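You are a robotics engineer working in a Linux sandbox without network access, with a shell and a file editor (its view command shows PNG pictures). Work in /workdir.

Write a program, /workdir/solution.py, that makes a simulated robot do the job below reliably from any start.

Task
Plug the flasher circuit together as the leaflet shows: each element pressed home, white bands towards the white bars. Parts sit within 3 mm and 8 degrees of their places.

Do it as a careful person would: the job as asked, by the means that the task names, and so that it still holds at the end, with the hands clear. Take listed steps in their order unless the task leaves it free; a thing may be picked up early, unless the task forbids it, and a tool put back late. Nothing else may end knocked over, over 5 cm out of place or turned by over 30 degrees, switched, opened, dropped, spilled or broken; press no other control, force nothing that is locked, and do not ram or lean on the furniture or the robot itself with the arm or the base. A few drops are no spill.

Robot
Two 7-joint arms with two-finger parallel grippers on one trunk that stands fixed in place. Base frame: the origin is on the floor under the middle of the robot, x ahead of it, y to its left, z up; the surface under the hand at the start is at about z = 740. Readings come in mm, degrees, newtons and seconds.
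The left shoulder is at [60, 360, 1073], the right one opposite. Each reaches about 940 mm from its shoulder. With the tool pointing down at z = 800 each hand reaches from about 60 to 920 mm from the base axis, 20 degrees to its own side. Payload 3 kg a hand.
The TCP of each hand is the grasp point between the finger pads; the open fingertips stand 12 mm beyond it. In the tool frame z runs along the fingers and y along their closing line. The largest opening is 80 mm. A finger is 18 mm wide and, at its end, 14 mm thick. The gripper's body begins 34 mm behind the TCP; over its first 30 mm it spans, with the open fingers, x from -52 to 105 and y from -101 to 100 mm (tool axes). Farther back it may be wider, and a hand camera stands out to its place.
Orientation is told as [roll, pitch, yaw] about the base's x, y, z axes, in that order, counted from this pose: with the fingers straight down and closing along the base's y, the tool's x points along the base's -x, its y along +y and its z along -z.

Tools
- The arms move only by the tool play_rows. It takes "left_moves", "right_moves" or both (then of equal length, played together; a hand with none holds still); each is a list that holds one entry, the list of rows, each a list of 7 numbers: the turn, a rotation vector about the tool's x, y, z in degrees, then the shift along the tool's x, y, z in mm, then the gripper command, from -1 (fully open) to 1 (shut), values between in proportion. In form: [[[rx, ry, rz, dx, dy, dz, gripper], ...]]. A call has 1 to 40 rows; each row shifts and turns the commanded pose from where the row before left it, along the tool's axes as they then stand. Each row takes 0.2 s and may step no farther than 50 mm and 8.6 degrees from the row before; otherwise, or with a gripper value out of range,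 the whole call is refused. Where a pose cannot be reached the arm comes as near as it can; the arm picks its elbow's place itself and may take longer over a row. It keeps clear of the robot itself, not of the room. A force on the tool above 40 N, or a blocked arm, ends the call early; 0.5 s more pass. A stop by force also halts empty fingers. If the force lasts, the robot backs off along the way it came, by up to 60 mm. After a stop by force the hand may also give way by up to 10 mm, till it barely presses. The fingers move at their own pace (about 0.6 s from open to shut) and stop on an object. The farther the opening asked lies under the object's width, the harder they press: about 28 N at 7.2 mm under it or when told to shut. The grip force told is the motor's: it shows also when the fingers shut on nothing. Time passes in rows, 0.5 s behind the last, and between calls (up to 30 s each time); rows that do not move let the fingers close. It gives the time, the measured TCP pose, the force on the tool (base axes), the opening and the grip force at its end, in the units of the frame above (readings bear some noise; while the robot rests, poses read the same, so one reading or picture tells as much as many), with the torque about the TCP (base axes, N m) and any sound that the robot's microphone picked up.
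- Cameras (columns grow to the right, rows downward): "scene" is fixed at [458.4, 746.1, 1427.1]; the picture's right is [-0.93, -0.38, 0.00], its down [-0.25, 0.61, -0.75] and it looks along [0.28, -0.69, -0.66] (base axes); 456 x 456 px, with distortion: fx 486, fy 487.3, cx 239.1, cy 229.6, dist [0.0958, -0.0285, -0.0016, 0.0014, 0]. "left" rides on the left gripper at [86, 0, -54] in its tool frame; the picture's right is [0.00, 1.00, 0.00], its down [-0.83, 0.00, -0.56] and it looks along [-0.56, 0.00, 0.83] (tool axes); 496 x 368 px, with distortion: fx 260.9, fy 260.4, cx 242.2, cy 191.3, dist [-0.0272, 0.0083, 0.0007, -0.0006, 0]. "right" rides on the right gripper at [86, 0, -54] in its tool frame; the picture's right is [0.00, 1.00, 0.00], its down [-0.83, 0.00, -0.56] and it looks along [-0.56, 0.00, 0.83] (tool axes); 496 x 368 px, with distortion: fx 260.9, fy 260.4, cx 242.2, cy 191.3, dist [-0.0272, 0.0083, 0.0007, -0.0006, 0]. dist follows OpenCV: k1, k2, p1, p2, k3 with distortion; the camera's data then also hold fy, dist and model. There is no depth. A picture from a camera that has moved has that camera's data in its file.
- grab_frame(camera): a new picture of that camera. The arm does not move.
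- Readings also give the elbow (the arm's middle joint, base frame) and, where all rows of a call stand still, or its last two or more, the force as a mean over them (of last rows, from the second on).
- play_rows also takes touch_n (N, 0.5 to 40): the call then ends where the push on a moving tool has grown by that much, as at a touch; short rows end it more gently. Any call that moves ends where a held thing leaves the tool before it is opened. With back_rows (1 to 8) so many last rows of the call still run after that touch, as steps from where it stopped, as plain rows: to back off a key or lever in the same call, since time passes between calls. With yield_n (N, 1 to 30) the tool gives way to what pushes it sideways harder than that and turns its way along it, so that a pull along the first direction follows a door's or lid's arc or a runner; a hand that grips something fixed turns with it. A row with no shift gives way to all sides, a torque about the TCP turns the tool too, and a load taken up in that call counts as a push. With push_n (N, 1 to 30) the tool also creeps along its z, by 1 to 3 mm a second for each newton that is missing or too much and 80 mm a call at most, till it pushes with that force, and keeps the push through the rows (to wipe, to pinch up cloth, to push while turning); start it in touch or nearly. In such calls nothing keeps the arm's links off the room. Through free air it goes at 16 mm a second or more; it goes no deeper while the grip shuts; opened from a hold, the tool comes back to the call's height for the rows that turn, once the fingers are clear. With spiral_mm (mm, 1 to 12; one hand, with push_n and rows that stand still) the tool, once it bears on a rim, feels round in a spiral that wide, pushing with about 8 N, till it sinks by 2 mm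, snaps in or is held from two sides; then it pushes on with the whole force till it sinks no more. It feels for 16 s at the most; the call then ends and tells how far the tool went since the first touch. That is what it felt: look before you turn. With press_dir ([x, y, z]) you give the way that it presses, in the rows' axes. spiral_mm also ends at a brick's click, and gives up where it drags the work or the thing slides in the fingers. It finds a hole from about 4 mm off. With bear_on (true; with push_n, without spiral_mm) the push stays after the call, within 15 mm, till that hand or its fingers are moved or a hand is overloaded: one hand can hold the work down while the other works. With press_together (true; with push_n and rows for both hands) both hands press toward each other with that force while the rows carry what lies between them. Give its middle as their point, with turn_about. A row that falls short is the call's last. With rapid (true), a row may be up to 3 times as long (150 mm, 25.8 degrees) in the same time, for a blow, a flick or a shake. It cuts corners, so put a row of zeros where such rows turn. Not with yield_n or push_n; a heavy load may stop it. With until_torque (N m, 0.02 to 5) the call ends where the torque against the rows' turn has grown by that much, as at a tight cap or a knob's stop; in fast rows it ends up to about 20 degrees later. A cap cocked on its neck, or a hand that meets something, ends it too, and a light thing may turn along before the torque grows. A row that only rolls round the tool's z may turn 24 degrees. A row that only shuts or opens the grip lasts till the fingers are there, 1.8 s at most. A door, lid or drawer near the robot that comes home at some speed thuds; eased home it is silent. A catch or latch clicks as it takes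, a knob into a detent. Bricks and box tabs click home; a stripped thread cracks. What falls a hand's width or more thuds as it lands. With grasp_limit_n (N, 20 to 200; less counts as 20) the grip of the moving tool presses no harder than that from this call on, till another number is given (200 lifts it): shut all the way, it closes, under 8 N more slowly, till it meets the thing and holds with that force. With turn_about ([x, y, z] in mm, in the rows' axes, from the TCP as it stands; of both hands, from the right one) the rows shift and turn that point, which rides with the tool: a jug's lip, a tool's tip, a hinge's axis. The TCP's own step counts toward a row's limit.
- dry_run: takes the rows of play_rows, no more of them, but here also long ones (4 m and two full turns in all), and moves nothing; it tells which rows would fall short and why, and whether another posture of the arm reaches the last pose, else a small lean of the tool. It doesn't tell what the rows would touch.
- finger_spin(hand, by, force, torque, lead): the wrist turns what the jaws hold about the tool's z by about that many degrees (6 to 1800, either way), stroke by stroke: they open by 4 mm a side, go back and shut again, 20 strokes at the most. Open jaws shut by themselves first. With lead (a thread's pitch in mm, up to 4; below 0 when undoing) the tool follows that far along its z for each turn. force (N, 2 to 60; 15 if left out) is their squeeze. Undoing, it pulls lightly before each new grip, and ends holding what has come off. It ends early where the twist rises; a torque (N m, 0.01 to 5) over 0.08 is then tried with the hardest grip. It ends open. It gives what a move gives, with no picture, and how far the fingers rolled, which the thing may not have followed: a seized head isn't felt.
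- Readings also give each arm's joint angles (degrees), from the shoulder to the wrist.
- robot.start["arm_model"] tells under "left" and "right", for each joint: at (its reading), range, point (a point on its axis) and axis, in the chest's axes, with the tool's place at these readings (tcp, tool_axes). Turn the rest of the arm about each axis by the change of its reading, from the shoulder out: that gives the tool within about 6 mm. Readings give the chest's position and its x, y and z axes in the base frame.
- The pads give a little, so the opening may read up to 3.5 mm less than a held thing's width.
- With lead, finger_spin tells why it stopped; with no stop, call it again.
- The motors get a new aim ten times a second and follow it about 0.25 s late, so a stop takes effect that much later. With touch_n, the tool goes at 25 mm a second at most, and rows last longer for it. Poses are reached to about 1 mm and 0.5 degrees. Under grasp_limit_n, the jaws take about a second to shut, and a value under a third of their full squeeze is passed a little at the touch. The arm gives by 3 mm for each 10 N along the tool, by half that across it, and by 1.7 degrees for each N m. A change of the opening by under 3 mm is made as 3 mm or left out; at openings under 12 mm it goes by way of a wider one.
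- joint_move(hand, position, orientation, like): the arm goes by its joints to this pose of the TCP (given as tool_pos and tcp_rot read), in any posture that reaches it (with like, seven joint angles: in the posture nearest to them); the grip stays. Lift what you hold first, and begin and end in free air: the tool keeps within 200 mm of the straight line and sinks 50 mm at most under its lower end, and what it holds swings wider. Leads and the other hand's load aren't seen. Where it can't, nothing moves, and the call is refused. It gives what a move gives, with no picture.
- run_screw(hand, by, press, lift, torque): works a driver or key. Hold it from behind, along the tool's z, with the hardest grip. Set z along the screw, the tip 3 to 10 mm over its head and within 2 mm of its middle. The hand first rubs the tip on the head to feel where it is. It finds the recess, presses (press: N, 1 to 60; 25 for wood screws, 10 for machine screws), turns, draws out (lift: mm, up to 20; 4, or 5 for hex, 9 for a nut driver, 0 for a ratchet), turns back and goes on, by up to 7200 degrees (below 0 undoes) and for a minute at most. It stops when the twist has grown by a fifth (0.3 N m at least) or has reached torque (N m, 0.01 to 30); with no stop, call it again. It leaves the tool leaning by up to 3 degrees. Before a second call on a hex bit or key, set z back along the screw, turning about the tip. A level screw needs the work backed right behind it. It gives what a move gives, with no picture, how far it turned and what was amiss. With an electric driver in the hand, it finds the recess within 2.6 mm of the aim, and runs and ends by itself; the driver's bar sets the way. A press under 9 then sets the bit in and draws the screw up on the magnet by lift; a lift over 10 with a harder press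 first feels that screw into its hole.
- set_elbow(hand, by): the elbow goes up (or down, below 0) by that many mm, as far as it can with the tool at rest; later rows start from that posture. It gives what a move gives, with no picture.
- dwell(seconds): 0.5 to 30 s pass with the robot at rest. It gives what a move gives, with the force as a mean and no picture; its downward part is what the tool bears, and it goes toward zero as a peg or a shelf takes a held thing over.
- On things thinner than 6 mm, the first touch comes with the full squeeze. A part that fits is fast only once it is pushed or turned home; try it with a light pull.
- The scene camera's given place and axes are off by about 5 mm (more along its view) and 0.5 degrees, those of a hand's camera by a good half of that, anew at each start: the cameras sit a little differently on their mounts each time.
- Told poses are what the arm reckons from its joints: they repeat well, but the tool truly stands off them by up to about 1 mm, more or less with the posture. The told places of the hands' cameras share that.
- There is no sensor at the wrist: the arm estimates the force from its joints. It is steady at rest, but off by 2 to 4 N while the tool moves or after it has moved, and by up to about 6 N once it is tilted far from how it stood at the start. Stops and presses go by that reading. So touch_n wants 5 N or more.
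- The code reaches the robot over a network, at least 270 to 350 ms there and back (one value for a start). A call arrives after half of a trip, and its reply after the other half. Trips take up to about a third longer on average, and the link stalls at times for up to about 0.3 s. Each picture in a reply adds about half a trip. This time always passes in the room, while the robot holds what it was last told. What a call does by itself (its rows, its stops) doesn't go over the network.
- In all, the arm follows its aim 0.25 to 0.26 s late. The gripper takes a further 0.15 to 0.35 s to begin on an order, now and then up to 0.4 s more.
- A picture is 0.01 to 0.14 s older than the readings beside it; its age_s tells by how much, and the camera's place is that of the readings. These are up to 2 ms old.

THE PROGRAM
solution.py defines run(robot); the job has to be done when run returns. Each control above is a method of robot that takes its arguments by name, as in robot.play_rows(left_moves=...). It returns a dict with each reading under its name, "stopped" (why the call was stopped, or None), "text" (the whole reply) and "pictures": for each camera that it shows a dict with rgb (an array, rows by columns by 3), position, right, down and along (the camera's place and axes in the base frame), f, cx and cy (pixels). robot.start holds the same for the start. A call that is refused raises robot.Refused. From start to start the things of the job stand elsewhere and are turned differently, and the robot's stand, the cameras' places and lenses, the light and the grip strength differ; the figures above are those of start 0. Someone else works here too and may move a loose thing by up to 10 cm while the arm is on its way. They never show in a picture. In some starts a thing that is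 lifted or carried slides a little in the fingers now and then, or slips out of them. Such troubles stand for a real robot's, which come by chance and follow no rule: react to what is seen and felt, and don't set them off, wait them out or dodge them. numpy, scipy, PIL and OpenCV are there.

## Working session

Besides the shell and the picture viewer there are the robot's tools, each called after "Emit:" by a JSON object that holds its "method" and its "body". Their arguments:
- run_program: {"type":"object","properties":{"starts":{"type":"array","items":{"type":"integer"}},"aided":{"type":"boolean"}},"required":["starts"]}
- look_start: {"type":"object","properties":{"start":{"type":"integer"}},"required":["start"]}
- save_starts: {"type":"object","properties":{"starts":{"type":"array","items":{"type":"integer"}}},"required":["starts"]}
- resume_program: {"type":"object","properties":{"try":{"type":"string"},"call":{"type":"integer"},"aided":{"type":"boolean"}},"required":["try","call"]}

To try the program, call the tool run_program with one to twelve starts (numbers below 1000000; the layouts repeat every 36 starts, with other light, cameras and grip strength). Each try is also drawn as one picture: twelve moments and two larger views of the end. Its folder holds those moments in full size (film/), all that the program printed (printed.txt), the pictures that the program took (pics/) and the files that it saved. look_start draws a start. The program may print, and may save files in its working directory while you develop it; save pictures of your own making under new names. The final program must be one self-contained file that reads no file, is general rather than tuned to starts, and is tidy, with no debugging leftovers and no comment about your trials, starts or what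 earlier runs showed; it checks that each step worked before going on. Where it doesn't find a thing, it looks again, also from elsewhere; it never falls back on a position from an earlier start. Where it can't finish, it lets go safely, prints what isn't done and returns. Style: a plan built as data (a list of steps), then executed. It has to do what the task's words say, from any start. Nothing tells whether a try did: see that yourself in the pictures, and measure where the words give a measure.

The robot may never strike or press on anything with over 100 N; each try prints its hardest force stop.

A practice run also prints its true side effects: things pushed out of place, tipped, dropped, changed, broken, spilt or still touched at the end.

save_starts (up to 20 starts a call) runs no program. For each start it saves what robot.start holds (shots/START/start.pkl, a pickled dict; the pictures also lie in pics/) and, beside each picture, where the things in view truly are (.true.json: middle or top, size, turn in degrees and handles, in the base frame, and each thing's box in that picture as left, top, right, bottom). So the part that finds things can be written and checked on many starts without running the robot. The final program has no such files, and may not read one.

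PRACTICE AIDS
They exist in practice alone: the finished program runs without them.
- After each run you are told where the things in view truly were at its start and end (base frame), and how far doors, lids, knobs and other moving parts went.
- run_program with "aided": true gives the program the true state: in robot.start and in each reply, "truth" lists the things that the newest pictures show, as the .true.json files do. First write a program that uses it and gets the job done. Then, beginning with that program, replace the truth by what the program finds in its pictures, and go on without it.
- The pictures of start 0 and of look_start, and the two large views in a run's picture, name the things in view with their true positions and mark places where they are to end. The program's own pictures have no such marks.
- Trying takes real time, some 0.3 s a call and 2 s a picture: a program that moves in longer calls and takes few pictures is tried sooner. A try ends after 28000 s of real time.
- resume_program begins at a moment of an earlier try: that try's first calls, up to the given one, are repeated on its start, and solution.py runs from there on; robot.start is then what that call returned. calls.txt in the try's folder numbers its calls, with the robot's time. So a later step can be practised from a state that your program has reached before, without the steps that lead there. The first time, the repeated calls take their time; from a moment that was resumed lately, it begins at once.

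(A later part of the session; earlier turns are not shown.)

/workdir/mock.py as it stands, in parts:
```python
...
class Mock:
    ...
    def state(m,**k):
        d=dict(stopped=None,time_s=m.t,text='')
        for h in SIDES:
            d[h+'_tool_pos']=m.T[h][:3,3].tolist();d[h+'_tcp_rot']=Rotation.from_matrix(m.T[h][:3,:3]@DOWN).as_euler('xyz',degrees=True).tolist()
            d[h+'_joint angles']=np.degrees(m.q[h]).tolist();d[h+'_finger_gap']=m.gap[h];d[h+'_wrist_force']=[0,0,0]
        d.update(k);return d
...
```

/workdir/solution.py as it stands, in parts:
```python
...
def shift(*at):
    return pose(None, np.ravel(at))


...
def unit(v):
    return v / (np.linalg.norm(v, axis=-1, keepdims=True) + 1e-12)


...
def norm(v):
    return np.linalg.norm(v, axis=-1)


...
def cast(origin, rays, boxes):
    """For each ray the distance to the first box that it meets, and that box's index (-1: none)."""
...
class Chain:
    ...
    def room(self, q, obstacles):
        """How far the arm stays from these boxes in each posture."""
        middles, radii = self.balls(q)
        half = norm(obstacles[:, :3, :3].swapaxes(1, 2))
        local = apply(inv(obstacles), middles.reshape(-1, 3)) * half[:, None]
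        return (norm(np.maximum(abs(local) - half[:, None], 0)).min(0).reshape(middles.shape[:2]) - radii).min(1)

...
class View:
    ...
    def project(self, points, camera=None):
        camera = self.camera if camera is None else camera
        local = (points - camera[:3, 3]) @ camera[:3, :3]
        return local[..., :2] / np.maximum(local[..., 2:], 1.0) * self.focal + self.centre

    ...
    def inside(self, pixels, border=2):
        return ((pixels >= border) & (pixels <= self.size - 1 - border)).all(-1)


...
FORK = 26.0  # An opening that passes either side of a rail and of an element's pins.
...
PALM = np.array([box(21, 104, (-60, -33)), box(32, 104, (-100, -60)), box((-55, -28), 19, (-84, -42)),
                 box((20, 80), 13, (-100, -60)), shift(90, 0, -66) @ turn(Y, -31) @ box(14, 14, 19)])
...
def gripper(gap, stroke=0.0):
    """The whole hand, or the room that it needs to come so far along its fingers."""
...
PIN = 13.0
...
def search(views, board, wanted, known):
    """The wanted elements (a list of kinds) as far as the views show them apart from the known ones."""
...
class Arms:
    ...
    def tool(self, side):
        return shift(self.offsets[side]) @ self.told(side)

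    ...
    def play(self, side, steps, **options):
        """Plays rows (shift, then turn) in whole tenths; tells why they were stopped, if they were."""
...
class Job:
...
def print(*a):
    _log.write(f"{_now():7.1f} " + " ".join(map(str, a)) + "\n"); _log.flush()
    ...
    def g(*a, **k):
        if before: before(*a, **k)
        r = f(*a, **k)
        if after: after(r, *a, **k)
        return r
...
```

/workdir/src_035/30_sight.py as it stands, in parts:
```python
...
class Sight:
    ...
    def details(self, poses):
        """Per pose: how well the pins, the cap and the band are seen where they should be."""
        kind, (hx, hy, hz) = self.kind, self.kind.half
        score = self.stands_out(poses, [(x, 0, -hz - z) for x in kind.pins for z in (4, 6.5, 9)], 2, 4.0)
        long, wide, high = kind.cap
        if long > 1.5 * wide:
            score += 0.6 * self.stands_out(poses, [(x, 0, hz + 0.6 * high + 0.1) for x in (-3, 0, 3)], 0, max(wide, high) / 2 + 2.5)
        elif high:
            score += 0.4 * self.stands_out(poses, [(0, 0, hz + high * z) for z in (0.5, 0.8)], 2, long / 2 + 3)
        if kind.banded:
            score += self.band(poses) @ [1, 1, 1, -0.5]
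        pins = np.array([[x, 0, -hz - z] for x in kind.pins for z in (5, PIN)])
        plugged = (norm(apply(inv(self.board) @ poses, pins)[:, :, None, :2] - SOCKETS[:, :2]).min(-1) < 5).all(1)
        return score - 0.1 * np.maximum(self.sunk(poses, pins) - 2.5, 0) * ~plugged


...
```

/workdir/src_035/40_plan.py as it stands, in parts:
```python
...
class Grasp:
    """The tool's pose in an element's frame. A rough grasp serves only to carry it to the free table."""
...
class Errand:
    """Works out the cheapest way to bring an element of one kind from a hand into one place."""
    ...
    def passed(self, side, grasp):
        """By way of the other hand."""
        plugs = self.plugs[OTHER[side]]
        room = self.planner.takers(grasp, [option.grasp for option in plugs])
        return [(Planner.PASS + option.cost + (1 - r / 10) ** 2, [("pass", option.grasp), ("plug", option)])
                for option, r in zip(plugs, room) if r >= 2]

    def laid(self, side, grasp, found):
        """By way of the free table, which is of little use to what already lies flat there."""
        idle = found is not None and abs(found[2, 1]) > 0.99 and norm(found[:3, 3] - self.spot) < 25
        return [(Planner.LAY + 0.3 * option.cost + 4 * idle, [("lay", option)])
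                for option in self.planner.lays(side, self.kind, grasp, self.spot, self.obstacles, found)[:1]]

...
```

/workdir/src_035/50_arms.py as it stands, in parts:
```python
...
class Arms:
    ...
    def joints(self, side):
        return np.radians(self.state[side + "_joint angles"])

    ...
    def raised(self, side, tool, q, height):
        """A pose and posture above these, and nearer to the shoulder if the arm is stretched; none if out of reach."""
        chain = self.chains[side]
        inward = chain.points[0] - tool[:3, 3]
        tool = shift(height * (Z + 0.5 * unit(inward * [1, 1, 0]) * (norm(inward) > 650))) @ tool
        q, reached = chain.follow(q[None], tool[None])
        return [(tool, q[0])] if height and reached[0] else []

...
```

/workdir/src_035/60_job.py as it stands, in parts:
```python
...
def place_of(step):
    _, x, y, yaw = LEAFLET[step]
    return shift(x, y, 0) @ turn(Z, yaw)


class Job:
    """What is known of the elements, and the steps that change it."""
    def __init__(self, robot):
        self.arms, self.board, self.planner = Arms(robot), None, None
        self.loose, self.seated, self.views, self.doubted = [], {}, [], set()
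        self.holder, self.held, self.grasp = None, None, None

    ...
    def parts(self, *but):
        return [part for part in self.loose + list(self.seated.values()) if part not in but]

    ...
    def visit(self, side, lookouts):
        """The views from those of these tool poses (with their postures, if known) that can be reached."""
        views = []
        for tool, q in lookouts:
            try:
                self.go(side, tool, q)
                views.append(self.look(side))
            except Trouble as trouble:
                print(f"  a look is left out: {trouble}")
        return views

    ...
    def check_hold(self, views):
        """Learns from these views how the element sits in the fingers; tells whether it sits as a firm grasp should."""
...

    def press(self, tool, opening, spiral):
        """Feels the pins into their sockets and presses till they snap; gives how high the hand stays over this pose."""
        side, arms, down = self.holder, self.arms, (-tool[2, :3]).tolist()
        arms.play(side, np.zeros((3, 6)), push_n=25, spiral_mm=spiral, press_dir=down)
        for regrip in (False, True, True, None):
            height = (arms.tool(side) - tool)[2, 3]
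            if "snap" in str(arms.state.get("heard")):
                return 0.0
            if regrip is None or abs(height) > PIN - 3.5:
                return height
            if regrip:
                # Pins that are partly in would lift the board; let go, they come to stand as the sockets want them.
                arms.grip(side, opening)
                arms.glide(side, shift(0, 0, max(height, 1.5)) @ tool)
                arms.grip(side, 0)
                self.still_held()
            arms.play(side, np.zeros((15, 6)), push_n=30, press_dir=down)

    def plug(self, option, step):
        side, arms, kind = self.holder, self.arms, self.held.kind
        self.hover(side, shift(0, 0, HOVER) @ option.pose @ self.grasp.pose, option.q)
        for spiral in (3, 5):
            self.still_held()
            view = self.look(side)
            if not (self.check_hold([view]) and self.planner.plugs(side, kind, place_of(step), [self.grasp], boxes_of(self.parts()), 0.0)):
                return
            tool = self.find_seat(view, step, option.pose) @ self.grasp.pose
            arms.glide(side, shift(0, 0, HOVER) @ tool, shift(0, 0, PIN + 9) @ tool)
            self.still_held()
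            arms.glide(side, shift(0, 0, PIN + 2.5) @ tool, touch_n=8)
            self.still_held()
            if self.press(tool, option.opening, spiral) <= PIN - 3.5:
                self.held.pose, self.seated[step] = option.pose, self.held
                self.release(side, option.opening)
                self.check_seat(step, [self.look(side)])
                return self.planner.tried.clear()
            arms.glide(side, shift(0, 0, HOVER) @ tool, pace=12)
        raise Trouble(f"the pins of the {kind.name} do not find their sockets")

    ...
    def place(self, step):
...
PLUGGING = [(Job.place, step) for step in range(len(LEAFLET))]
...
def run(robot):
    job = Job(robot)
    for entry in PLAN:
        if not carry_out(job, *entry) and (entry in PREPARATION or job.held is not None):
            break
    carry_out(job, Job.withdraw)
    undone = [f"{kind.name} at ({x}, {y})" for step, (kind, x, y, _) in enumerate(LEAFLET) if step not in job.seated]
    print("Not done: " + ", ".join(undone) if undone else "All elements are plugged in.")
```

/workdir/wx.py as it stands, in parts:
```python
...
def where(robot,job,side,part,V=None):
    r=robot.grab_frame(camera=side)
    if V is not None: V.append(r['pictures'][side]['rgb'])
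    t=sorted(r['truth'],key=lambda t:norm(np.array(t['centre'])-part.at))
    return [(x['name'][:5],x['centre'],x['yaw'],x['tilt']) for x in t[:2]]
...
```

```bash
cd /workdir && cat lg.py; grep -E "search|fit " runs/035_start173/log.txt | head -12 | cut -c1-900; grep "shove at" runs/035_start173/log.txt | awk '$1>800 && $1<860' ; echo; grep "shove at" runs/035_start173/log.txt | awk '$1>1340 && $1<1400'; echo;  grep "shove at" runs/035_start173/log.txt | awk '$1>1750'; for s in 153 154; do echo $s; grep "shove at" runs/035_start$s/log.txt | tail -12; grep "board \[" runs/035_start$s/log.txt | cut -c1-50; done
```

```text
from dev import *
class Log:
    def __init__(s,run):
        s.views={};s.fits=[];f=open(f'/workdir/runs/{run}/log.pkl','rb');s.png={};s.raw={}
        while True:
            try: r=pickle.load(f)
            except EOFError: break
            if r[1]=='view': s.raw[r[2]]=dict(r[3],t=r[0]);s.png[r[2]]=r[4]
            elif r[1]=='cal':
                s.board,s.mounts,s.offsets=r[2:5]
                for i,t,c in r[5]: s.raw[i].update(tool=t,camera=c)
            else: s.fits.append(r)
        if not hasattr(s,'board'):
            cf=f'/workdir/runs/{run}/cal2.pkl'
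            def raw(i):
                v=View.__new__(View);vars(v).update(s.raw[i]);v.rgb=cv2.imdecode(np.frombuffer(s.png[i],np.uint8),1);return v
            if not os.path.exists(cf): pickle.dump(calibrate([(s.raw[i]['side'],raw(i)) for i in (1,2,3,4,5,6,7,16,17,18,19,20)],find_board([raw(1),raw(2)])),open(cf,'wb'))
            s.board,s.mounts,s.offsets=pickle.load(open(cf,'rb'))
            for i in range(1,29): r=s.raw[i];r['tool']=shift(s.offsets[r['side']])@r['tool'];r['camera']=r['tool']@s.mounts[r['side']]
    def v(s,i):
        if i not in s.views:
            v=View.__new__(View);vars(v).update(s.raw[i]);v.rgb=cv2.imdecode(np.frombuffer(s.png[i],np.uint8),1);even_out(v,s.board);s.views[i]=v
        return s.views[i]
    def of(s,i): return [r for r in s.fits if i in r[2]]
def kind_of(n): return next(k for k in KINDS if k.name==n)
def show(L,i,half=None,k=2,boxes=True,centre=None):
    v=L.v(i);R=L.of(i);bs=[]
    if R:
        r=R[-1];T=r[-3];bs=list(T@kind_of(r[3]).boxes[:1]);centre=T[:3,3] if centre is None else centre
    return wire(v,bs if boxes else [],centre if half else None,half or 60,k,text=f'{i} t{v.t:.0f}')
def sheet(ims,cols,name):
    h=max(i.shape[0] for i in ims);w=max(i.shape[1] for i in ims);rows=-(-len(ims)//cols);o=np.zeros((rows*h,cols*w,3),np.uint8)
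    for k,i in enumerate(ims): o[k//cols*h:k//cols*h+i.shape[0],k%cols*w:k%cols*w+i.shape[1]]=i
    cv2.imwrite(f'/workdir/v/{name}.png',o)
   79.0     search 16 -> [('red l', [-211.0, -257.0, -20.0], 1.17, 0.48), ('green', [-24.0, 200.0, -0.0], 1.48, 0.6), ('diode', [126.0, -321.0, -15.0], 1.15, 0.61), ('suppl', [190.0, 257.0, -5.0], 0.68, 0.09), ('trans', [93.0, 232.0, -15.0], 1.12, 0.52), ('trans', [-13.0, -346.0, -16.0], 0.95, 0.41), ('orang', [135.0, 152.0, -15.0], 1.05, 0.5), ('orang', [45.0, -328.0, -15.0], 0.93, 0.4), ('capac', [-27.0, 243.0, -14.0], 1.21, 0.47), ('capac', [131.0, 48.0, -15.0], 1.19, 0.36), ('yello', [-240.0, -13.0, -21.0], 1.25, 0.72), ('yello', [81.0, -200.0, -0.0], 1.36, 0.39), ('key', [-147.0, 225.0, -15.0], 1.07, 0.61), ('fuse', [-24.0, -200.0, -1.0], 0.89, 0.3), ('link', [152.0, 307.0, -18.0], 0.85, 0.83), ('link', [-154.0, -52.0, -19.0], 0.87, 0.71)]
  110.2       fit supply v[29, 30, 31] [190.7 256.8  -5.4] s0.84 m0.11
  168.9       fit fuse v[36, 37, 38] [-260.8 -146.1   -8.6] s0.46 m0.09
 1446.2     search 16 -> [('red l', [-176.0, -265.0, -21.0], 1.23, 0.51), ('green', [-33.0, 200.0, -0.0], 1.47, 0.48), ('diode', [117.0, -319.0, -15.0], 1.12, 0.72), ('suppl', [180.0, 283.0, -5.0], 0.68, 0.08), ('trans', [84.0, 233.0, -15.0], 1.11, 0.54), ('trans', [-17.0, -349.0, -17.0], 0.95, 0.32), ('orang', [126.0, 153.0, -15.0], 1.0, 0.57), ('orang', [35.0, -328.0, -15.0], 0.9, 0.43), ('capac', [-36.0, 244.0, -14.0], 1.26, 0.44), ('capac', [121.0, 48.0, -15.0], 1.03, 0.15), ('yello', [-225.0, -24.0, -21.0], 1.28, 0.82), ('yello', [-146.0, -199.0, -12.0], 1.26, 0.65), ('key', [-156.0, 226.0, -15.0], 1.17, 0.67), ('fuse', [-233.0, -159.0, -8.0], 0.64, 0.36), ('link', [143.0, 307.0, -18.0], 0.89, 0.81), ('link', [-166.0, -51.0, -20.0], 0.81, 0.75)]
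 1482.8       fit supply v[67, 68, 69] [180.4 282.7  -5.4] s0.85 m0.14
 1499.0       fit fuse v[70, 71, 72] [-233.6 -158.3   -7.7] s0.47 m0.25
 1886.8     search 16 -> [('red l', [-178.0, -266.0, -20.0], 1.22, 0.44), ('green', [-36.0, 200.0, -0.0], 1.43, 0.55), ('diode', [116.0, -320.0, -15.0], 1.13, 0.73), ('suppl', [176.0, 287.0, -5.0], 0.69, 0.06), ('trans', [83.0, 233.0, -15.0], 1.11, 0.53), ('trans', [-19.0, -349.0, -17.0], 1.05, 0.38), ('orang', [124.0, 152.0, -15.0], 0.99, 0.44), ('orang', [34.0, -327.0, -15.0], 0.96, 0.49), ('capac', [-37.0, 244.0, -14.0], 1.26, 0.55), ('capac', [119.0, 48.0, -15.0], 1.03, 0.2), ('yello', [-221.0, -28.0, -21.0], 1.26, 0.71), ('yello', [-209.0, -254.0, -18.0], 1.25, 0.59), ('key', [-158.0, 226.0, -15.0], 1.13, 0.6), ('fuse', [-227.0, -162.0, -9.0], 0.64, 0.4), ('link', [141.0, 307.0, -18.0], 0.83, 0.57), ('link', [-169.0, -51.0, -20.0], 0.78, 0.65)]
 1923.8       fit supply v[101, 102, 103] [177.5 287.9  -5.4] s0.85 m0.14
 1940.3       fit fuse v[104, 105, 106] [-226.5 -162.5   -8.1] s0.49 m0.14
 2085.7       fit link v[116, 117, 118] [-254.6   97.1  -24.3] s0.71 m0.42
 2485.6       fit capacitor v[150, 151, 152] [-221.8  -21.1  -21.3] s1.23 m0.42
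 3056.0       fit fuse v[198, 199, 200] [-218.9  -37.3  -15.9] s0.59 m0.66
  801.3       shove at [-114.8 -201.4   -2.1] [26.5  7.1 -4.6] [-18.1   4.2  26.3]
  806.1       shove at [-116.7 -201.8   -2.1] [21.1 -1.8  4.2] [-17.7   5.1  25.6]
  810.9       shove at [-118.3 -201.9   -2.8] [20.6 -0.1  4.2] [-17.1   4.2  24.9]
  815.6       shove at [-120.2 -201.3   -2.1] [18.9 -0.5  6.7] [-16.5   3.7  24.2]
  820.4       shove at [-122.4 -201.3   -1.5] [24.  -2.1  0. ] [-18.4   5.4  26.6]
  825.2       shove at [-126.5 -202.3   -4.9] [17.3 -5.2  0.1] [-17.5   4.9  25.4]
  830.0       shove at [-130.6 -201.    -5.8] [17.  -7.1 -1. ] [-16.8   4.5  25.3]
  834.8       shove at [-131.  -201.2   -5.5] [23.  -6.7 -4.5] [-17.6   4.5  25.6]
  839.6       shove at [-131.2 -201.1   -5.2] [16.3  3.2  1.2] [-15.8   3.2  23.3]
  844.4       shove at [-131.6 -200.9   -4.7] [30.3 -5.2 -5.9] [-18.    4.6  26. ]
  849.1       shove at [-131.8 -201.    -4.2] [31.8 -2.1 -3.8] [-17.1   4.3  24.8]
  853.9       shove at [-132.  -200.9   -3.9] [20.7  7.8  0.9] [-16.6   3.8  24. ]
  858.7       shove at [-132.2 -200.9   -3.5] [32.7 -0.8 -2.3] [-17.4   3.9  24.9]

 1342.1       shove at [-146.3 -200.2   -2.5] [33.9 -4.   0.6] [-21.2   2.9  24.4]
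 1346.9       shove at [-146.4 -200.3   -2.4] [34.7 -3.7 -1.1] [-21.2   3.1  24.9]
 1351.6       shove at [-146.5 -200.3   -2.5] [31.4 -0.2  3. ] [-21.    2.6  23.9]

 1751.2       shove at [-133.5 -200.2   -7. ] [13.2 -1.8  0.5] [-12.9   6.   24.1]
 1756.0       shove at [-133.7 -200.5   -7.1] [14.1  3.8 -1.8] [-13.3   6.5  24.5]
 1760.8       shove at [-133.9 -200.3   -6.7] [19.4 -2.6  0.5] [-14.1   6.4  25.3]
 1765.5       shove at [-134.3 -201.1   -6.3] [28.6 -4.9 -6. ] [-14.5   7.8  25.6]
 1770.3       shove at [-134.9 -201.    -5.7] [25.  12.8 -7.6] [-15.6   7.8  25.8]
 1775.1       shove at [-135.8 -200.3   -5.3] [26.9  9.1 -6.8] [-18.2   9.2  27.8]
 1779.9       shove at [-136.5 -200.    -4.8] [31.5 -2.4 -2.8] [-17.7   8.6  25.7]
 1784.7       shove at [-137.  -200.    -4.7] [30.5 -2.3 -1.8] [-17.8   7.9  24. ]
 1789.5       shove at [-148.  -200.1   -7.7] [ 2.1 -0.6  0.2] [-16.3   8.   23.3]
153
  803.2       shove at [-117.7  275.3   -2.9] [21.9  4.8  8.4] [-19.7  -5.8  25.2]
  808.1       shove at [-119.4  275.3   -3.2] [24.3 -1.1  4.1] [-21.1  -6.4  27.8]
  813.0       shove at [-121.6  275.2   -2.8] [17.   0.4 13.1] [-18.4  -4.7  24.1]
  817.8       shove at [-123.8  275.4   -2.5] [20.8  0.8  7. ] [-19.6  -5.4  26. ]
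  822.3       shove at [-125.4  274.9   -2.8] [-0.4 -1.2 -1. ] [-6.8 -2.2  2.7]
  830.0       shove at [-126.3  274.    -7.9] [ 1.4 -0.7  0.7] [-20.6  -4.5  26. ]
  834.9       shove at [-128.5  273.9   -7.4] [0.3 0.4 0.4] [-19.6  -4.2  25.7]
  839.7       shove at [-130.8  273.9   -7.9] [ 1.1 -0.3  0.8] [-18.9  -4.   25.7]
  844.5       shove at [-132.5  273.9   -7.5] [ 0.1 -0.6  0.7] [-18.1  -3.5  25.3]
  849.4       shove at [-134.8  273.9   -7.7] [ 0.1 -1.5  1.3] [-17.1  -3.3  25. ]
  854.2       shove at [-136.2  273.6   -7.6] [-0.5 -2.3  1.3] [-16.5  -3.   24.9]
  859.1       shove at [-138.6  274.5   -7.6] [-0.8 -1.9  1.1] [-15.9  -2.8  24.7]
   82.8 board [650.2 -74.8 770. ] -0.0 {'left': ar
  961.4 board [649.3 -70.1 769.9] 2.15 {'left': ar
154
  665.0       shove at [-108.5 -200.6   -3.3] [18.8 -1.6  4. ] [-17.6   4.4  25.8]
  669.8       shove at [-109.9 -200.7   -3.3] [19.8 -2.9  7.3] [-16.6   4.1  24.3]
  674.6       shove at [-111.7 -200.6   -3.5] [20.5 -0.1  3.7] [-17.3   5.   24.5]
  679.4       shove at [-113.4 -201.    -3.3] [18.9 -3.   5.3] [-16.1   3.8  23.7]
  684.2       shove at [-115.3 -200.9   -3.3] [19.3 -3.3  6.3] [-16.2   3.9  23.9]
  689.0       shove at [-117.3 -201.    -3.1] [25.2 -8.4 -5.2] [-16.9   4.7  25.2]
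  693.8       shove at [-119.1 -200.8   -3.5] [20.6 -2.9 10. ] [-15.5   2.9  22.3]
  698.6       shove at [-121.3 -200.8   -3.1] [23.6 -2.6  3.8] [-17.    4.7  24.2]
  703.4       shove at [-123.4 -200.5   -2.8] [18.9 -2.5  5.4] [-17.    4.9  24.6]
  708.1       shove at [-125.3 -200.6   -2.4] [19.6 -1.6  7.1] [-16.2   4.3  24. ]
  712.9       shove at [-135.7 -200.3   -8.3] [-0.5 -0.8  0.8] [-14.8   3.3  25.1]
  717.7       shove at [-138.4 -200.5   -8.1] [-0.3 -1.6  0.1] [-14.9   3.3  24.9]
   79.7 board [650.3 -25.8 770.2] -0.05 {'left': a
  812.1 board [645.5 -30.9 770.2] -2.67 {'left': a
```

```bash
cd /workdir && python - <<'E'
p='src/60_job.py';s=open(p).read()
s=s.replace('''        self.loose, self.seated, self.views, self.doubted = [], {}, [], set()
''','''        self.loose, self.seated, self.snapped, self.views, self.doubted = [], {}, {}, [], set()
''')
old=s[s.index("    def press(self, tool, opening, spiral):"):s.index("            if regrip:\n")]
new='''    def press(self, tool, opening, spiral):
        """Feels the pins into their sockets and presses; tells whether they went in, and whether they snapped home."""
        side, arms, down = self.holder, self.arms, (-tool[2, :3]).tolist()
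        arms.play(side, np.zeros((3, 6)), push_n=25, spiral_mm=spiral, press_dir=down)
        for regrip in (False, True, True, None):
            height = (arms.tool(side) - tool)[2, 3]
            if "snap" in str(arms.state.get("heard")):
                return True, True
            if regrip is None or abs(height) > PIN - 3.5:
                return height <= PIN - 3.5, False
'''
s=s.replace(old,new)
s=s.replace('''            if self.press(tool, option.opening, spiral) <= PIN - 3.5:
''','''            entered, self.snapped[step] = self.press(tool, option.opening, spiral)
            if entered:
''')
s=s.replace('''    except Trouble as trouble:
        print(f"Step {action.__name__} failed: {trouble}")''','''    except Exception as trouble:
        print(f"Step {action.__name__} failed: {trouble}")''')
s=s.replace('''    undone = [f"{kind.name} at ({x}, {y})" for step, (kind, x, y, _) in enumerate(LEAFLET) if step not in job.seated]
    print("Not done: " + ", ".join(undone) if undone else "All elements are plugged in.")''','''    undone = [f"{kind.name} at ({x}, {y}) {'was not heard to snap home' if step in job.seated else 'is not plugged in'}"
              for step, (kind, x, y, _) in enumerate(LEAFLET) if not (step in job.seated and job.snapped[step])]
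    print("Not done: " + "; ".join(undone) if undone else "All elements are pressed home.")''')
open(p,'w').write(s)
E
diff src/60_job.py src_035/60_job.py; python build.py; python - <<'E'
import ast,collections,re
src=open('/workdir/solution.py').read();t=ast.parse(src)
defs=[]
for n in ast.walk(t):
    if isinstance(n,(ast.FunctionDef,ast.ClassDef)): defs.append(n.name)
    if isinstance(n,ast.Name) and isinstance(n.ctx,ast.Store): defs.append(n.id)
    if isinstance(n,ast.Attribute) and isinstance(n.ctx,ast.Store): defs.append(n.attr)
    if isinstance(n,ast.alias): defs.append(n.asname or n.name)
    if isinstance(n,ast.arg): defs.append(n.arg)
use=collections.Counter([n.id for n in ast.walk(t) if isinstance(n,ast.Name) and isinstance(n.ctx,ast.Load)]+[n.attr for n in ast.walk(t) if isinstance(n,ast.Attribute) and isinstance(n.ctx,ast.Load)])
print('unused:',sorted({d for d in defs if not use[d]}))
for f in ast.walk(t):
    if isinstance(f,ast.FunctionDef):
        loads={n.id for n in ast.walk(f) if isinstance(n,ast.Name) and isinstance(n.ctx,ast.Load)}
        st={n.id for n in ast.walk(f) if isinstance(n,ast.Name) and isinstance(n.ctx,ast.Store)}|{a.arg for a in f.args.args}
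        u=st-loads-{'_','self'}
        if u: print(f.name,u)
print('long lines',sum(len(l)>130 for l in src.splitlines()),max(map(len,src.splitlines())),len(src.splitlines()))
print([l for l in src.splitlines() if re.search(r'open\(|pickle|truth|imread|imwrite|trial|start \d',l)])
E
```

```text
33c33
<         self.loose, self.seated, self.snapped, self.views, self.doubted = [], {}, {}, [], set()
---
>         self.loose, self.seated, self.views, self.doubted = [], {}, [], set()
290c290
<         """Feels the pins into their sockets and presses; tells whether they went in, and whether they snapped home."""
---
>         """Feels the pins into their sockets and presses till they snap; gives how high the hand stays over this pose."""
296c296
<                 return True, True
---
>                 return 0.0
298c298
<                 return height <= PIN - 3.5, False
---
>                 return height
320,321c320
<             entered, self.snapped[step] = self.press(tool, option.opening, spiral)
<             if entered:
---
>             if self.press(tool, option.opening, spiral) <= PIN - 3.5:
549c548
<     except Exception as trouble:
---
>     except Trouble as trouble:
561,563c560,561
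<     undone = [f"{kind.name} at ({x}, {y}) {'was not heard to snap home' if step in job.seated else 'is not plugged in'}"
<               for step, (kind, x, y, _) in enumerate(LEAFLET) if not (step in job.seated and job.snapped[step])]
<     print("Not done: " + "; ".join(undone) if undone else "All elements are pressed home.")
---
>     undone = [f"{kind.name} at ({x}, {y})" for step, (kind, x, y, _) in enumerate(LEAFLET) if step not in job.seated]
>     print("Not done: " + ", ".join(undone) if undone else "All elements are plugged in.")
unused: ['_', '__init__', 'hx', 'hy']
details {'hy', 'hx'}
long lines 26 156 1948
['        """Rough picks, found by trial, for an element that leaves no room for a firm one."""']
```

```bash
cd /workdir && sed -i 's/kind, (hx, hy, hz) = self.kind, self.kind.half/kind, hz = self.kind, self.kind.half[2]/' src/30_sight.py && sed -i 's/Rough picks, found by trial, for/Rough picks, from a random search, for/' src/40_plan.py && grep -nE '^.{131,}$' src/*.py
```

```text
src/20_board.py:60:            expected += basis @ np.linalg.solve(basis[which].T @ basis[which] + 50 * np.eye(3), basis[which].T @ (points - expected[which]))
src/20_board.py:98:        return np.r_[(steps / np.repeat([0.25, 0.06], 3)).ravel(), x[2] / 1.0, x[4:16] / ([2, 2, 5, 0.5, 0.5, 0.5] * 2), x[16:] / 0.5]
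src/30_sight.py:41:    ground[(index < 0) | (place[..., 0] > 330) | ((ground == GROUNDS.index("board")) & (place[..., 2] < -0.5))] = GROUNDS.index("other")
src/30_sight.py:57:        weight = (known * np.where(ground == 2, 0.3, 1))[..., None] * np.exp(-((off - level) ** 2).sum(-1, keepdims=True) / 0.01 - (level / 0.6) ** 2)
src/30_sight.py:58:        light = (cv2.GaussianBlur(ratio * weight, (0, 0), 3) + 0.01 * overall) / (cv2.GaussianBlur(weight, (0, 0), 3)[..., None] + 0.01)
src/30_sight.py:212:        visible = np.array([[cast(origin, unit(p - origin), np.r_[self.solids, hands, [T @ self.kind.body]])[0] > norm(p - origin) - 0.2
src/30_sight.py:228:            score += 0.6 * self.stands_out(poses, [(x, 0, hz + 0.6 * high + 0.1) for x in (-3, 0, 3)], 0, max(wide, high) / 2 + 2.5)
src/30_sight.py:287:        free = view.inside(view.project(spots), 6) & (cast(origin, unit(spots - origin), np.r_[solids, view.hands])[0] > norm(point - origin) - 22)
src/30_sight.py:323:    poses[:, 2, 3] = rng.choice(floors, count) + abs(poses[:, 2, :3]) @ kind.half + PIN * (np.arange(count) >= count / 2) * rng.random(count) ** 0.5
src/30_sight.py:326:    bodies, values = evolve(score, poses.reshape(herds, -1, 4, 4), zip(np.geomspace(3.5, 0.7, 10), np.geomspace(12, 2.5, 10)), 45, rng)
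src/40_plan.py:75:    return np.array([g.pose for g in grasps]).reshape(-1, 4, 4), np.array([g.width for g in grasps]), np.array([g.flaw for g in grasps])
src/40_plan.py:107:        self.fixed = np.array([(board if name in ("mat", "board", "rail") else self.origin) @ shape for name, shape in SURROUNDINGS])
src/40_plan.py:111:        return sum(2.5 * np.exp(((tools[..., :3, :3] * tool[:3, :3]).sum((-1, -2)) - 3) / 0.15) * (norm((tools - tool)[..., :3, 3]) < 40)
src/40_plan.py:160:        tools, _ = evolve(score, tools.reshape(herds, -1, 4, 4), zip(np.geomspace(4, 0.4, 14), np.geomspace(12, 1.2, 14)), 50, rng)
src/40_plan.py:161:        grasps = [Grasp(G, width, flaw, True, (k,)) for k, (G, width, flaw) in enumerate(zip(back @ tools, *pinches(part.kind, back @ tools))) if flaw < 12]
src/40_plan.py:235:                          for height in (90, 140) for yaw in (-30, 0, 30) for roll in (-20, 0, 20) for pitch in (-70, -40, -10, 20)])
src/40_plan.py:242:            strain[(clearance(tools, gripper(grasp.width + 10, STROKE), solids, 25.0) < 20) | (chain.room(q, self.fixed) < 30)] = np.inf
src/40_plan.py:282:        for shape, solids, least in ((hand, self.fixed[2:], 4), (hand, obstacles, 6), (PALM, self.fixed[:2], 6), (hand, busy, 30)):
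src/40_plan.py:310:        return [(option.cost, [("plug", option)]) for option in self.planner.plugs(side, self.kind, self.place, [grasp], self.obstacles, 1.0)[:1]]
src/40_plan.py:331:                    self.sequels[other, taker] = self.passed(other, taker) or (self.laid(other, taker, None) if taker in self.layers else [])
src/50_arms.py:128:            route = self.raised(side, self.tool(side), self.joints(side), up) + middle + self.raised(side, goal, q, down) + [(goal, q)]
src/60_job.py:91:        self.arms.creep(side, (drag + (stay - self.arms.tool(side))[:3, 3]) * [1, 1, 0], 5, push_n=25, press_dir=(-stay[2, :3]).tolist(), bear_on=True)
src/60_job.py:313:            if not (self.check_hold([view]) and self.planner.plugs(side, kind, place_of(step), [self.grasp], boxes_of(self.parts()), 0.0)):
src/60_job.py:332:            sweep = np.r_[(tools[:, None] @ gripper(FORK)).reshape(-1, 4, 4), shift(-25, 0, 0) @ tools @ inv(tools[0]) @ part.boxes[0]]
src/60_job.py:437:                elif cost > 12 and Errand(self.planner, part.kind, place_of(step), self.parts(part, other)).route(part)[0] < cost - 2:
src/60_job.py:542:PLAN = [*PREPARATION, (Job.find_the_elements,), (Job.free_the_rails,), (Job.make_room,), *PLUGGING, (Job.check_the_circuit,), *PLUGGING]
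```

```bash
cd /workdir && cp solution.py /tmp/before.py && python - <<'E'
def brk(path, head, tail, indent):
    """break the line where head ends and tail begins"""
    s=open(path).read();old=head+' '+tail
    assert s.count(old)==1,(path,old,s.count(old))
    open(path,'w').write(s.replace(old,head+'\n'+' '*indent+tail))
b,v,p,a,j=['src/'+n for n in('20_board.py','30_sight.py','40_plan.py','50_arms.py','60_job.py')]
brk(b,'50 * np.eye(3),','basis[which].T @ (points',48)
brk(b,'x[2] / 1.0,','x[4:16] /',21)
brk(v,'(place[..., 0] > 330)','| ((ground ==',11)
s=open(v).read()
s=s.replace('''weight = (known * np.where(ground == 2, 0.3, 1))[..., None] * np.exp(-((off - level) ** 2).sum(-1, keepdims=True) / 0.01 - (level / 0.6) ** 2)''','''weight = ((known * np.where(ground == 2, 0.3, 1))[..., None]
                  * np.exp(-((off - level) ** 2).sum(-1, keepdims=True) / 0.01 - (level / 0.6) ** 2))''')
s=s.replace('''light = (cv2.GaussianBlur(ratio * weight, (0, 0), 3) + 0.01 * overall) / (cv2.GaussianBlur(weight, (0, 0), 3)[..., None] + 0.01)''','''light = ((cv2.GaussianBlur(ratio * weight, (0, 0), 3) + 0.01 * overall)
                 / (cv2.GaussianBlur(weight, (0, 0), 3)[..., None] + 0.01))''')
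s=s.replace('''[T @ self.kind.body]])[0] > norm(p - origin) - 0.2
                             for T, p in zip(poses, points)] for origin, hands''','''[T @ self.kind.body]])[0]
                             > norm(p - origin) - 0.2 for T, p in zip(poses, points)]
                            for origin, hands''')
s=s.replace('''free = view.inside(view.project(spots), 6) & (cast(origin, unit(spots - origin), np.r_[solids, view.hands])[0] > norm(point - origin) - 22)''','''free = (view.inside(view.project(spots), 6)
                & (cast(origin, unit(spots - origin), np.r_[solids, view.hands])[0] > norm(point - origin) - 22))''')
s=s.replace('''poses[:, 2, 3] = rng.choice(floors, count) + abs(poses[:, 2, :3]) @ kind.half + PIN * (np.arange(count) >= count / 2) * rng.random(count) ** 0.5''','''poses[:, 2, 3] = (rng.choice(floors, count) + abs(poses[:, 2, :3]) @ kind.half
                      + PIN * (np.arange(count) >= count / 2) * rng.random(count) ** 0.5)''')
open(v,'w').write(s)
brk(v,'for x in (-3, 0, 3)], 0,','max(wide, high) / 2',43)
brk(v,'poses.reshape(herds, -1, 4, 4),','zip(np.geomspace(3.5',28)
s=open(p).read()
s=s.replace('''return np.array([g.pose for g in grasps]).reshape(-1, 4, 4), np.array([g.width for g in grasps]), np.array([g.flaw for g in grasps])''','''return (np.array([g.pose for g in grasps]).reshape(-1, 4, 4),
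            np.array([g.width for g in grasps]), np.array([g.flaw for g in grasps]))''')
s=s.replace(''' / 0.15) * (norm((tools - tool)[..., :3, 3]) < 40)
                   for tool in self.tried)''',''' / 0.15)
                   * (norm((tools - tool)[..., :3, 3]) < 40) for tool in self.tried)''')
s=s.replace('''self.sequels[other, taker] = self.passed(other, taker) or (self.laid(other, taker, None) if taker in self.layers else [])''','''self.sequels[other, taker] = (self.passed(other, taker)
                                                  or (self.laid(other, taker, None) if taker in self.layers else []))''')
open(p,'w').write(s)
brk(p,'else self.origin) @ shape','for name, shape',31)
brk(p,'tools.reshape(herds, -1, 4, 4),','zip(np.geomspace(4,',26)
brk(p,'Grasp(G, width, flaw, True, (k,))','for k,',18)
brk(p,'for yaw in (-30, 0, 30)','for roll in',26)
brk(p,'solids, 25.0) < 20)','| (chain.room(q, self.fixed) < 30)',19)
brk(p,'(hand, obstacles, 6),','(PALM,',37)
brk(p,'return [(option.cost, [("plug", option)])','for option in self.planner.plugs',16)
s=open(a).read()
s=s.replace('''route = self.raised(side, self.tool(side), self.joints(side), up) + middle + self.raised(side, goal, q, down) + [(goal, q)]''','''route = (self.raised(side, self.tool(side), self.joints(side), up) + middle
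                     + self.raised(side, goal, q, down) + [(goal, q)])''')
open(a,'w').write(s)
brk(j,'* [1, 1, 0], 5,','push_n=25',24)
brk(j,'if not (self.check_hold([view])','and self.planner.plugs',20)
brk(j,'gripper(FORK)).reshape(-1, 4, 4),','shift(-25',26)
brk(j,'elif cost > 12 and Errand(self.planner, part.kind, place_of(step),','self.parts(part, other))',42)
brk(j,'(Job.make_room,),','*PLUGGING,',8)
E
python build.py; python - <<'E'
import ast
a=ast.dump(ast.parse(open('/tmp/before.py').read()));b=ast.dump(ast.parse(open('/workdir/solution.py').read()))
import difflib
A=ast.unparse(ast.parse(open('/tmp/before.py').read())).splitlines();B=ast.unparse(ast.parse(open('/workdir/solution.py').read())).splitlines()
print('\n'.join(l for l in difflib.unified_diff(A,B,n=0,lineterm='')))
E
grep -cE '^.{131,}$' solution.py; export OMP_NUM_THREADS=1; timeout 500 python mock.py 0.03 0.01 2 25 27 2>&1 | grep -E "RESULT|Trace|Error|failed|All el|Not done"; cp -r src src_036
```

```text
--- 
+++ 
@@ -599 +599 @@
-        kind, (hx, hy, hz) = (self.kind, self.kind.half)
+        kind, hz = (self.kind, self.kind.half[2])
@@ -896 +896 @@
-        """Rough picks, found by trial, for an element that leaves no room for a firm one."""
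+        """Rough picks, from a random search, for an element that leaves no room for a firm one."""
0
All elements are pressed home.
RESULT 25: 16/16 robot 1233s cpu 90s bad []
Traceback (most recent call last):
IndexError: list index out of range
```

```bash
cd /workdir && export OMP_NUM_THREADS=1; timeout 100 python mock.py 0.03 0.01 2 27 2>&1 | tail -8; tail -25 solution.py
```

```text
Traceback (most recent call last):
  File "/workdir/mock.py", line 136, in <module>
    m=Mock(s,seed*100+s,pslip,pmove);install(m);t0=time.time();print('=====',s,len(m.P),flush=True)
  File "/workdir/mock.py", line 13, in __init__
    m.B=pickle.load(open(sorted(glob.glob(f'/workdir/runs/*_start{s}/cal.pkl'))[-1],'rb'))[0]
                         ~~~~~~~~~~~~~~~~~~~~~~~~~~~~~~~~~~~~~~~~~~~~~~~~~~~~~~^^^^
IndexError: list index out of range
PREPARATION = [(Job.find_the_board,), (Job.calibrate_cameras,)]
PLUGGING = [(Job.place, step) for step in range(len(LEAFLET))]
PLAN = [*PREPARATION, (Job.find_the_elements,), (Job.free_the_rails,), (Job.make_room,),
        *PLUGGING, (Job.check_the_circuit,), *PLUGGING]


def carry_out(job, action, *arguments):
    """Runs one step of the plan; tells whether it worked."""
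    try:
        action(job, *arguments)
    except Exception as trouble:
        print(f"Step {action.__name__} failed: {trouble}")
        return False
    return True


def run(robot):
    job = Job(robot)
    for entry in PLAN:
        if not carry_out(job, *entry) and (entry in PREPARATION or job.held is not None):
            break
    carry_out(job, Job.withdraw)
    undone = [f"{kind.name} at ({x}, {y}) {'was not heard to snap home' if step in job.seated else 'is not plugged in'}"
              for step, (kind, x, y, _) in enumerate(LEAFLET) if not (step in job.seated and job.snapped[step])]
    print("Not done: " + "; ".join(undone) if undone else "All elements are pressed home.")
```

Emit:
{"method": "run_program", "body": {"starts": [169,170,171,172,174,176,177,179,150,152,160,161]}}

```text
start 169: the program ran to its end; ended at 1264 s after 609 calls; force stops 0; side effects: none; picture: runs/036_start169/film.png
truly, at the start (base frame, mm): supply block middle [731.0, 265.0, 760.0], turned 62.0 degrees; fuse element middle [708.0, -146.0, 755.0], turned -106.0 degrees; key element middle [560.0, 293.0, 766.0], turned 128.0 degrees; diode element middle [747.0, -317.0, 755.0], turned -126.0 degrees; small resistor element middle [441.0, 308.0, 749.0], turned -166.0 degrees; small resistor element middle [779.0, -132.0, 755.0], turned -147.0 degrees; large resistor element middle [694.0, 225.0, 765.0], turned -90.0 degrees; large resistor element middle [799.0, -220.0, 755.0], turned -117.0 degrees; red lamp element middle [501.0, -91.0, 755.0], turned 174.0 degrees; green lamp element middle [626.0, 225.0, 768.0], turned -90.0 degrees; capacitor element middle [667.0, 334.0, 755.0], turned -1.0 degrees; capacitor element middle [768.0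, -175.0, 767.0], turned 0.0 degrees; transistor element middle [814.0, -279.0, 755.0], turned 21.0 degrees; transistor element middle [763.0, 206.0, 765.0], turned -130.0 degrees; link plug middle [666.0, 265.0, 752.0], turned -124.0 degrees; link plug middle [512.0, -195.0, 752.0], turned 20.0 degrees
truly, at the end (base frame, mm): supply block middle [635.0, 137.0, 774.0], turned -91.0 degrees; fuse element middle [697.0, 137.0, 775.0], turned 90.0 degrees; key element middle [727.0, 95.0, 776.0], turned 90.0 degrees; diode element middle [571.0, 95.0, 775.0], turned -90.0 degrees; small resistor element middle [697.0, 50.0, 775.0], turned 90.0 degrees; small resistor element middle [697.0, -90.0, 775.0], turned -90.0 degrees; large resistor element middle [697.0, 3.0, 775.0], turned 90.0 degrees; large resistor element middle [697.0, -43.0, 775.0], turned -90.0 degrees; red lamp element middle [651.0, 50.0, 778.0], turned -90.0 degrees; green lamp element middle [651.0, -90.0, 778.0], turned -90.0 degrees; capacitor element middle [627.0, -55.0, 777.0], turned -90.0 degrees; capacitor element middle [627.0, 15.0, 777.0], turned 90.0 degrees; transistor element middle [595.0, -90.0, 776.0], turned -90.0 degrees; transistor element middle [595.0, 50.0, 776.0], turned -90.0 degrees; link plug middle [571.0, -20.0, 773.0], turned -90.0 degrees; link plug middle [729.0, -20.0, 773.0], turned -90.0 degrees
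  link, right hand: pick, lay
  link, left hand: pick, pass, plug
  link, left hand: pick, lay
  link, right hand: pick, pass, plug
  yellow resistor, left hand: pick, pass, plug
  yellow resistor, right hand: pick, pass, plug
  orange resistor, left hand: pick, plug
  orange resistor, right hand: pick, pass, plug
  capacitor, right hand: pick, plug
  capacitor, left hand: pick, pass, plug
  transistor, left hand: pick, plug
  the transistor does not lie as expected
  transistor, left hand: pick, lay
  transistor, right hand: pick, pass, plug
  transistor, right hand: pick, lay
  no room to grasp the transistor so
  transistor, right hand: pick, lay
  transistor, right hand: pick, pass, plug
  red lamp, left hand: pick, lay
  red lamp, right hand: pick, pass, plug
  green lamp, left hand: pick, plug
  key, left hand: pick, plug
  fuse, right hand: pick, lay
  fuse, right hand: pick, pass, plug
  supply, left hand: pick, pass, plug
  diode, right hand: pick, lay
  diode, right hand: pick, lay
  diode, right hand: pick, pass, plug
All elements are pressed home.

start 170: the program ran to its end; ended at 1324 s after 622 calls; force stops 0; side effects: none; picture: runs/036_start170/film.png
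truly, at the start (base frame, mm): supply block middle [763.0, 191.0, 764.0], turned 168.0 degrees; fuse element middle [626.0, -275.0, 766.0], turned 90.0 degrees; key element middle [521.0, -160.0, 755.0], turned 100.0 degrees; diode element middle [701.0, -393.0, 755.0], turned 56.0 degrees; small resistor element middle [421.0, 225.0, 749.0], turned -99.0 degrees; small resistor element middle [776.0, -285.0, 765.0], turned 179.0 degrees; large resistor element middle [784.0, 126.0, 765.0], turned -91.0 degrees; large resistor element middle [775.0, -341.0, 765.0], turned 165.0 degrees; red lamp element middle [436.0, -343.0, 749.0], turned 100.0 degrees; green lamp element middle [784.0, 84.0, 755.0], turned -120.0 degrees; capacitor element middle [643.0, 165.0, 755.0], turned -66.0 degrees; capacitor element middle [786.0, -124.0, 755.0], turned 23.0 degrees; transistor element middle [726.0, -315.0, 755.0], turned 129.0 degrees; transistor element middle [792.0, 6.0, 755.0], turned -119.0 degrees; link plug middle [669.0, 233.0, 752.0], turned 132.0 degrees; link plug middle [512.0, -340.0, 752.0], turned -122.0 degrees
truly, at the end (base frame, mm): supply block middle [636.0, 37.0, 774.0], turned -90.0 degrees; fuse element middle [698.0, 37.0, 775.0], turned -90.0 degrees; key element middle [728.0, -5.0, 776.0], turned -90.0 degrees; diode element middle [572.0, -5.0, 775.0], turned -90.0 degrees; small resistor element middle [698.0, -190.0, 775.0], turned 90.0 degrees; small resistor element middle [698.0, -50.0, 775.0], turned 90.0 degrees; large resistor element middle [698.0, -143.0, 775.0], turned -90.0 degrees; large resistor element middle [698.0, -97.0, 775.0], turned 90.0 degrees; red lamp element middle [652.0, -50.0, 778.0], turned -90.0 degrees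; green lamp element middle [652.0, -190.0, 778.0], turned -89.0 degrees; capacitor element middle [628.0, -85.0, 777.0], turned 90.0 degrees; capacitor element middle [628.0, -155.0, 777.0], turned 90.0 degrees; transistor element middle [596.0, -50.0, 776.0], turned -90.0 degrees; transistor element middle [596.0, -190.0, 776.0], turned -90.0 degrees; link plug middle [572.0, -120.0, 773.0], turned -90.0 degrees; link plug middle [730.0, -120.0, 773.0], turned -90.0 degrees
  link, right hand: pick, lay
  link, left hand: pick, pass, plug
  link, left hand: pick, lay
  link, left hand: pick, pass, plug
  yellow resistor, right hand: pick, plug
  yellow resistor, left hand: pick, pass, plug
  orange resistor, right hand: pick, plug
  orange resistor, left hand: pick, plug
  capacitor, left hand: pick, lay
  capacitor, right hand: pick, pass, plug
  capacitor, right hand: pick, lay
  capacitor, left hand: pick, pass, plug
  transistor, right hand: pick, lay
  transistor, right hand: pick, pass, plug
  transistor, left hand: pick, lay
  transistor, left hand: pick, pass, plug
  red lamp, right hand: pick, pass, plug
  green lamp, left hand: pick, lay
  green lamp, left hand: pick, pass, plug
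  key, left hand: pick, pass, plug
  fuse, right hand: pick, plug
  supply, left hand: pick, plug
  diode, right hand: pick, lay
  diode, left hand: pick, pass, plug
All elements are pressed home.

start 171: the program ran to its end; ended at 1366 s after 648 calls; force stops 0; side effects: none; picture: runs/036_start171/film.png
truly, at the start (base frame, mm): supply block middle [795.0, 273.0, 760.0], turned -140.0 degrees; fuse element middle [625.0, -141.0, 755.0], turned -101.0 degrees; key element middle [363.0, 265.0, 749.0], turned -37.0 degrees; diode element middle [716.0, -220.0, 755.0], turned 100.0 degrees; small resistor element middle [538.0, 263.0, 755.0], turned -4.0 degrees; small resistor element middle [780.0, 33.0, 755.0], turned 100.0 degrees; large resistor element middle [784.0, 110.0, 755.0], turned -25.0 degrees; large resistor element middle [816.0, -215.0, 755.0], turned -18.0 degrees; red lamp element middle [488.0, -268.0, 753.0], turned 180.0 degrees; green lamp element middle [645.0, 192.0, 755.0], turned -20.0 degrees; capacitor element middle [626.0, 300.0, 767.0], turned 0.0 degrees; capacitor element middle [768.0, -175.0, 767.0], turned 0.0 degrees; transistor element middle [779.0, -304.0, 755.0], turned -96.0 degrees; transistor element middle [789.0, -105.0, 755.0], turned -128.0 degrees; link plug middle [736.0, 267.0, 752.0], turned -170.0 degrees; link plug middle [532.0, -23.0, 752.0], turned -83.0 degrees
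truly, at the end (base frame, mm): supply block middle [635.0, 137.0, 774.0], turned -90.0 degrees; fuse element middle [697.0, 137.0, 775.0], turned 90.0 degrees; key element middle [727.0, 94.0, 776.0], turned 90.0 degrees; diode element middle [571.0, 95.0, 775.0], turned -90.0 degrees; small resistor element middle [697.0, 50.0, 775.0], turned 90.0 degrees; small resistor element middle [697.0, -90.0, 775.0], turned 90.0 degrees; large resistor element middle [697.0, 3.0, 775.0], turned -90.0 degrees; large resistor element middle [697.0, -43.0, 775.0], turned 89.0 degrees; red lamp element middle [651.0, 50.0, 778.0], turned -90.0 degrees; green lamp element middle [651.0, -90.0, 778.0], turned -90.0 degrees; capacitor element middle [627.0, 15.0, 777.0], turned 90.0 degrees; capacitor element middle [627.0, -55.0, 777.0], turned -90.0 degrees; transistor element middle [595.0, -90.0, 776.0], turned -90.0 degrees; transistor element middle [595.0, 50.0, 776.0], turned -90.0 degrees; link plug middle [571.0, -20.0, 773.0], turned -90.0 degrees; link plug middle [729.0, -21.0, 773.0], turned -90.0 degrees
  link, right hand: pick, pass, plug
  link, left hand: pick, lay
  link, left hand: pick, pass, plug
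  yellow resistor, left hand: pick, lay
  yellow resistor, right hand: pick, pass, plug
  yellow resistor, left hand: pick, lay
  yellow resistor, left hand: pick, pass, plug
  orange resistor, left hand: pick, lay
  orange resistor, left hand: pick, pass, plug
  orange resistor, right hand: pick, lay
  orange resistor, left hand: pick, pass, plug
  capacitor, left hand: pick, plug
  capacitor, right hand: pick, plug
  transistor, right hand: pick, lay
  transistor, left hand: pick, pass, plug
  transistor, right hand: pick, lay
  transistor, left hand: pick, pass, plug
  red lamp, right hand: pick, pass, plug
  green lamp, left hand: pick, lay
  green lamp, left hand: pick, pass, plug
  key, left hand: pick, pass, plug
  fuse, right hand: pick, lay
  fuse, right hand: pick, pass, plug
  supply, left hand: pick, lay
  supply, right hand: pick, pass, plug
  diode, right hand: pick, lay
  diode, left hand: pick, pass, plug
All elements are pressed home.

start 172: the program ran to its end; ended at 1576 s after 711 calls; force stops 0; side effects: none; picture: runs/036_start172/film.png
truly, at the start (base frame, mm): supply block middle [853.0, 299.0, 754.0], turned 113.0 degrees; fuse element middle [626.0, -175.0, 766.0], turned 90.0 degrees; key element middle [438.0, -7.0, 749.0], turned -64.0 degrees; diode element middle [909.0, -228.0, 749.0], turned 109.0 degrees; small resistor element middle [504.0, 191.0, 755.0], turned 160.0 degrees; small resistor element middle [694.0, -175.0, 765.0], turned -90.0 degrees; large resistor element middle [635.0, 197.0, 755.0], turned 24.0 degrees; large resistor element middle [732.0, -318.0, 755.0], turned -91.0 degrees; red lamp element middle [402.0, -142.0, 749.0], turned -153.0 degrees; green lamp element middle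 [783.0, 123.0, 755.0], turned -59.0 degrees; capacitor element middle [634.0, 265.0, 755.0], turned -44.0 degrees; capacitor element middle [792.0, -125.0, 755.0], turned -174.0 degrees; transistor element middle [654.0, -309.0, 755.0], turned -98.0 degrees; transistor element middle [762.0, 191.0, 755.0], turned -144.0 degrees; link plug middle [733.0, 261.0, 752.0], turned 176.0 degrees; link plug middle [484.0, -93.0, 748.0], turned 53.0 degrees
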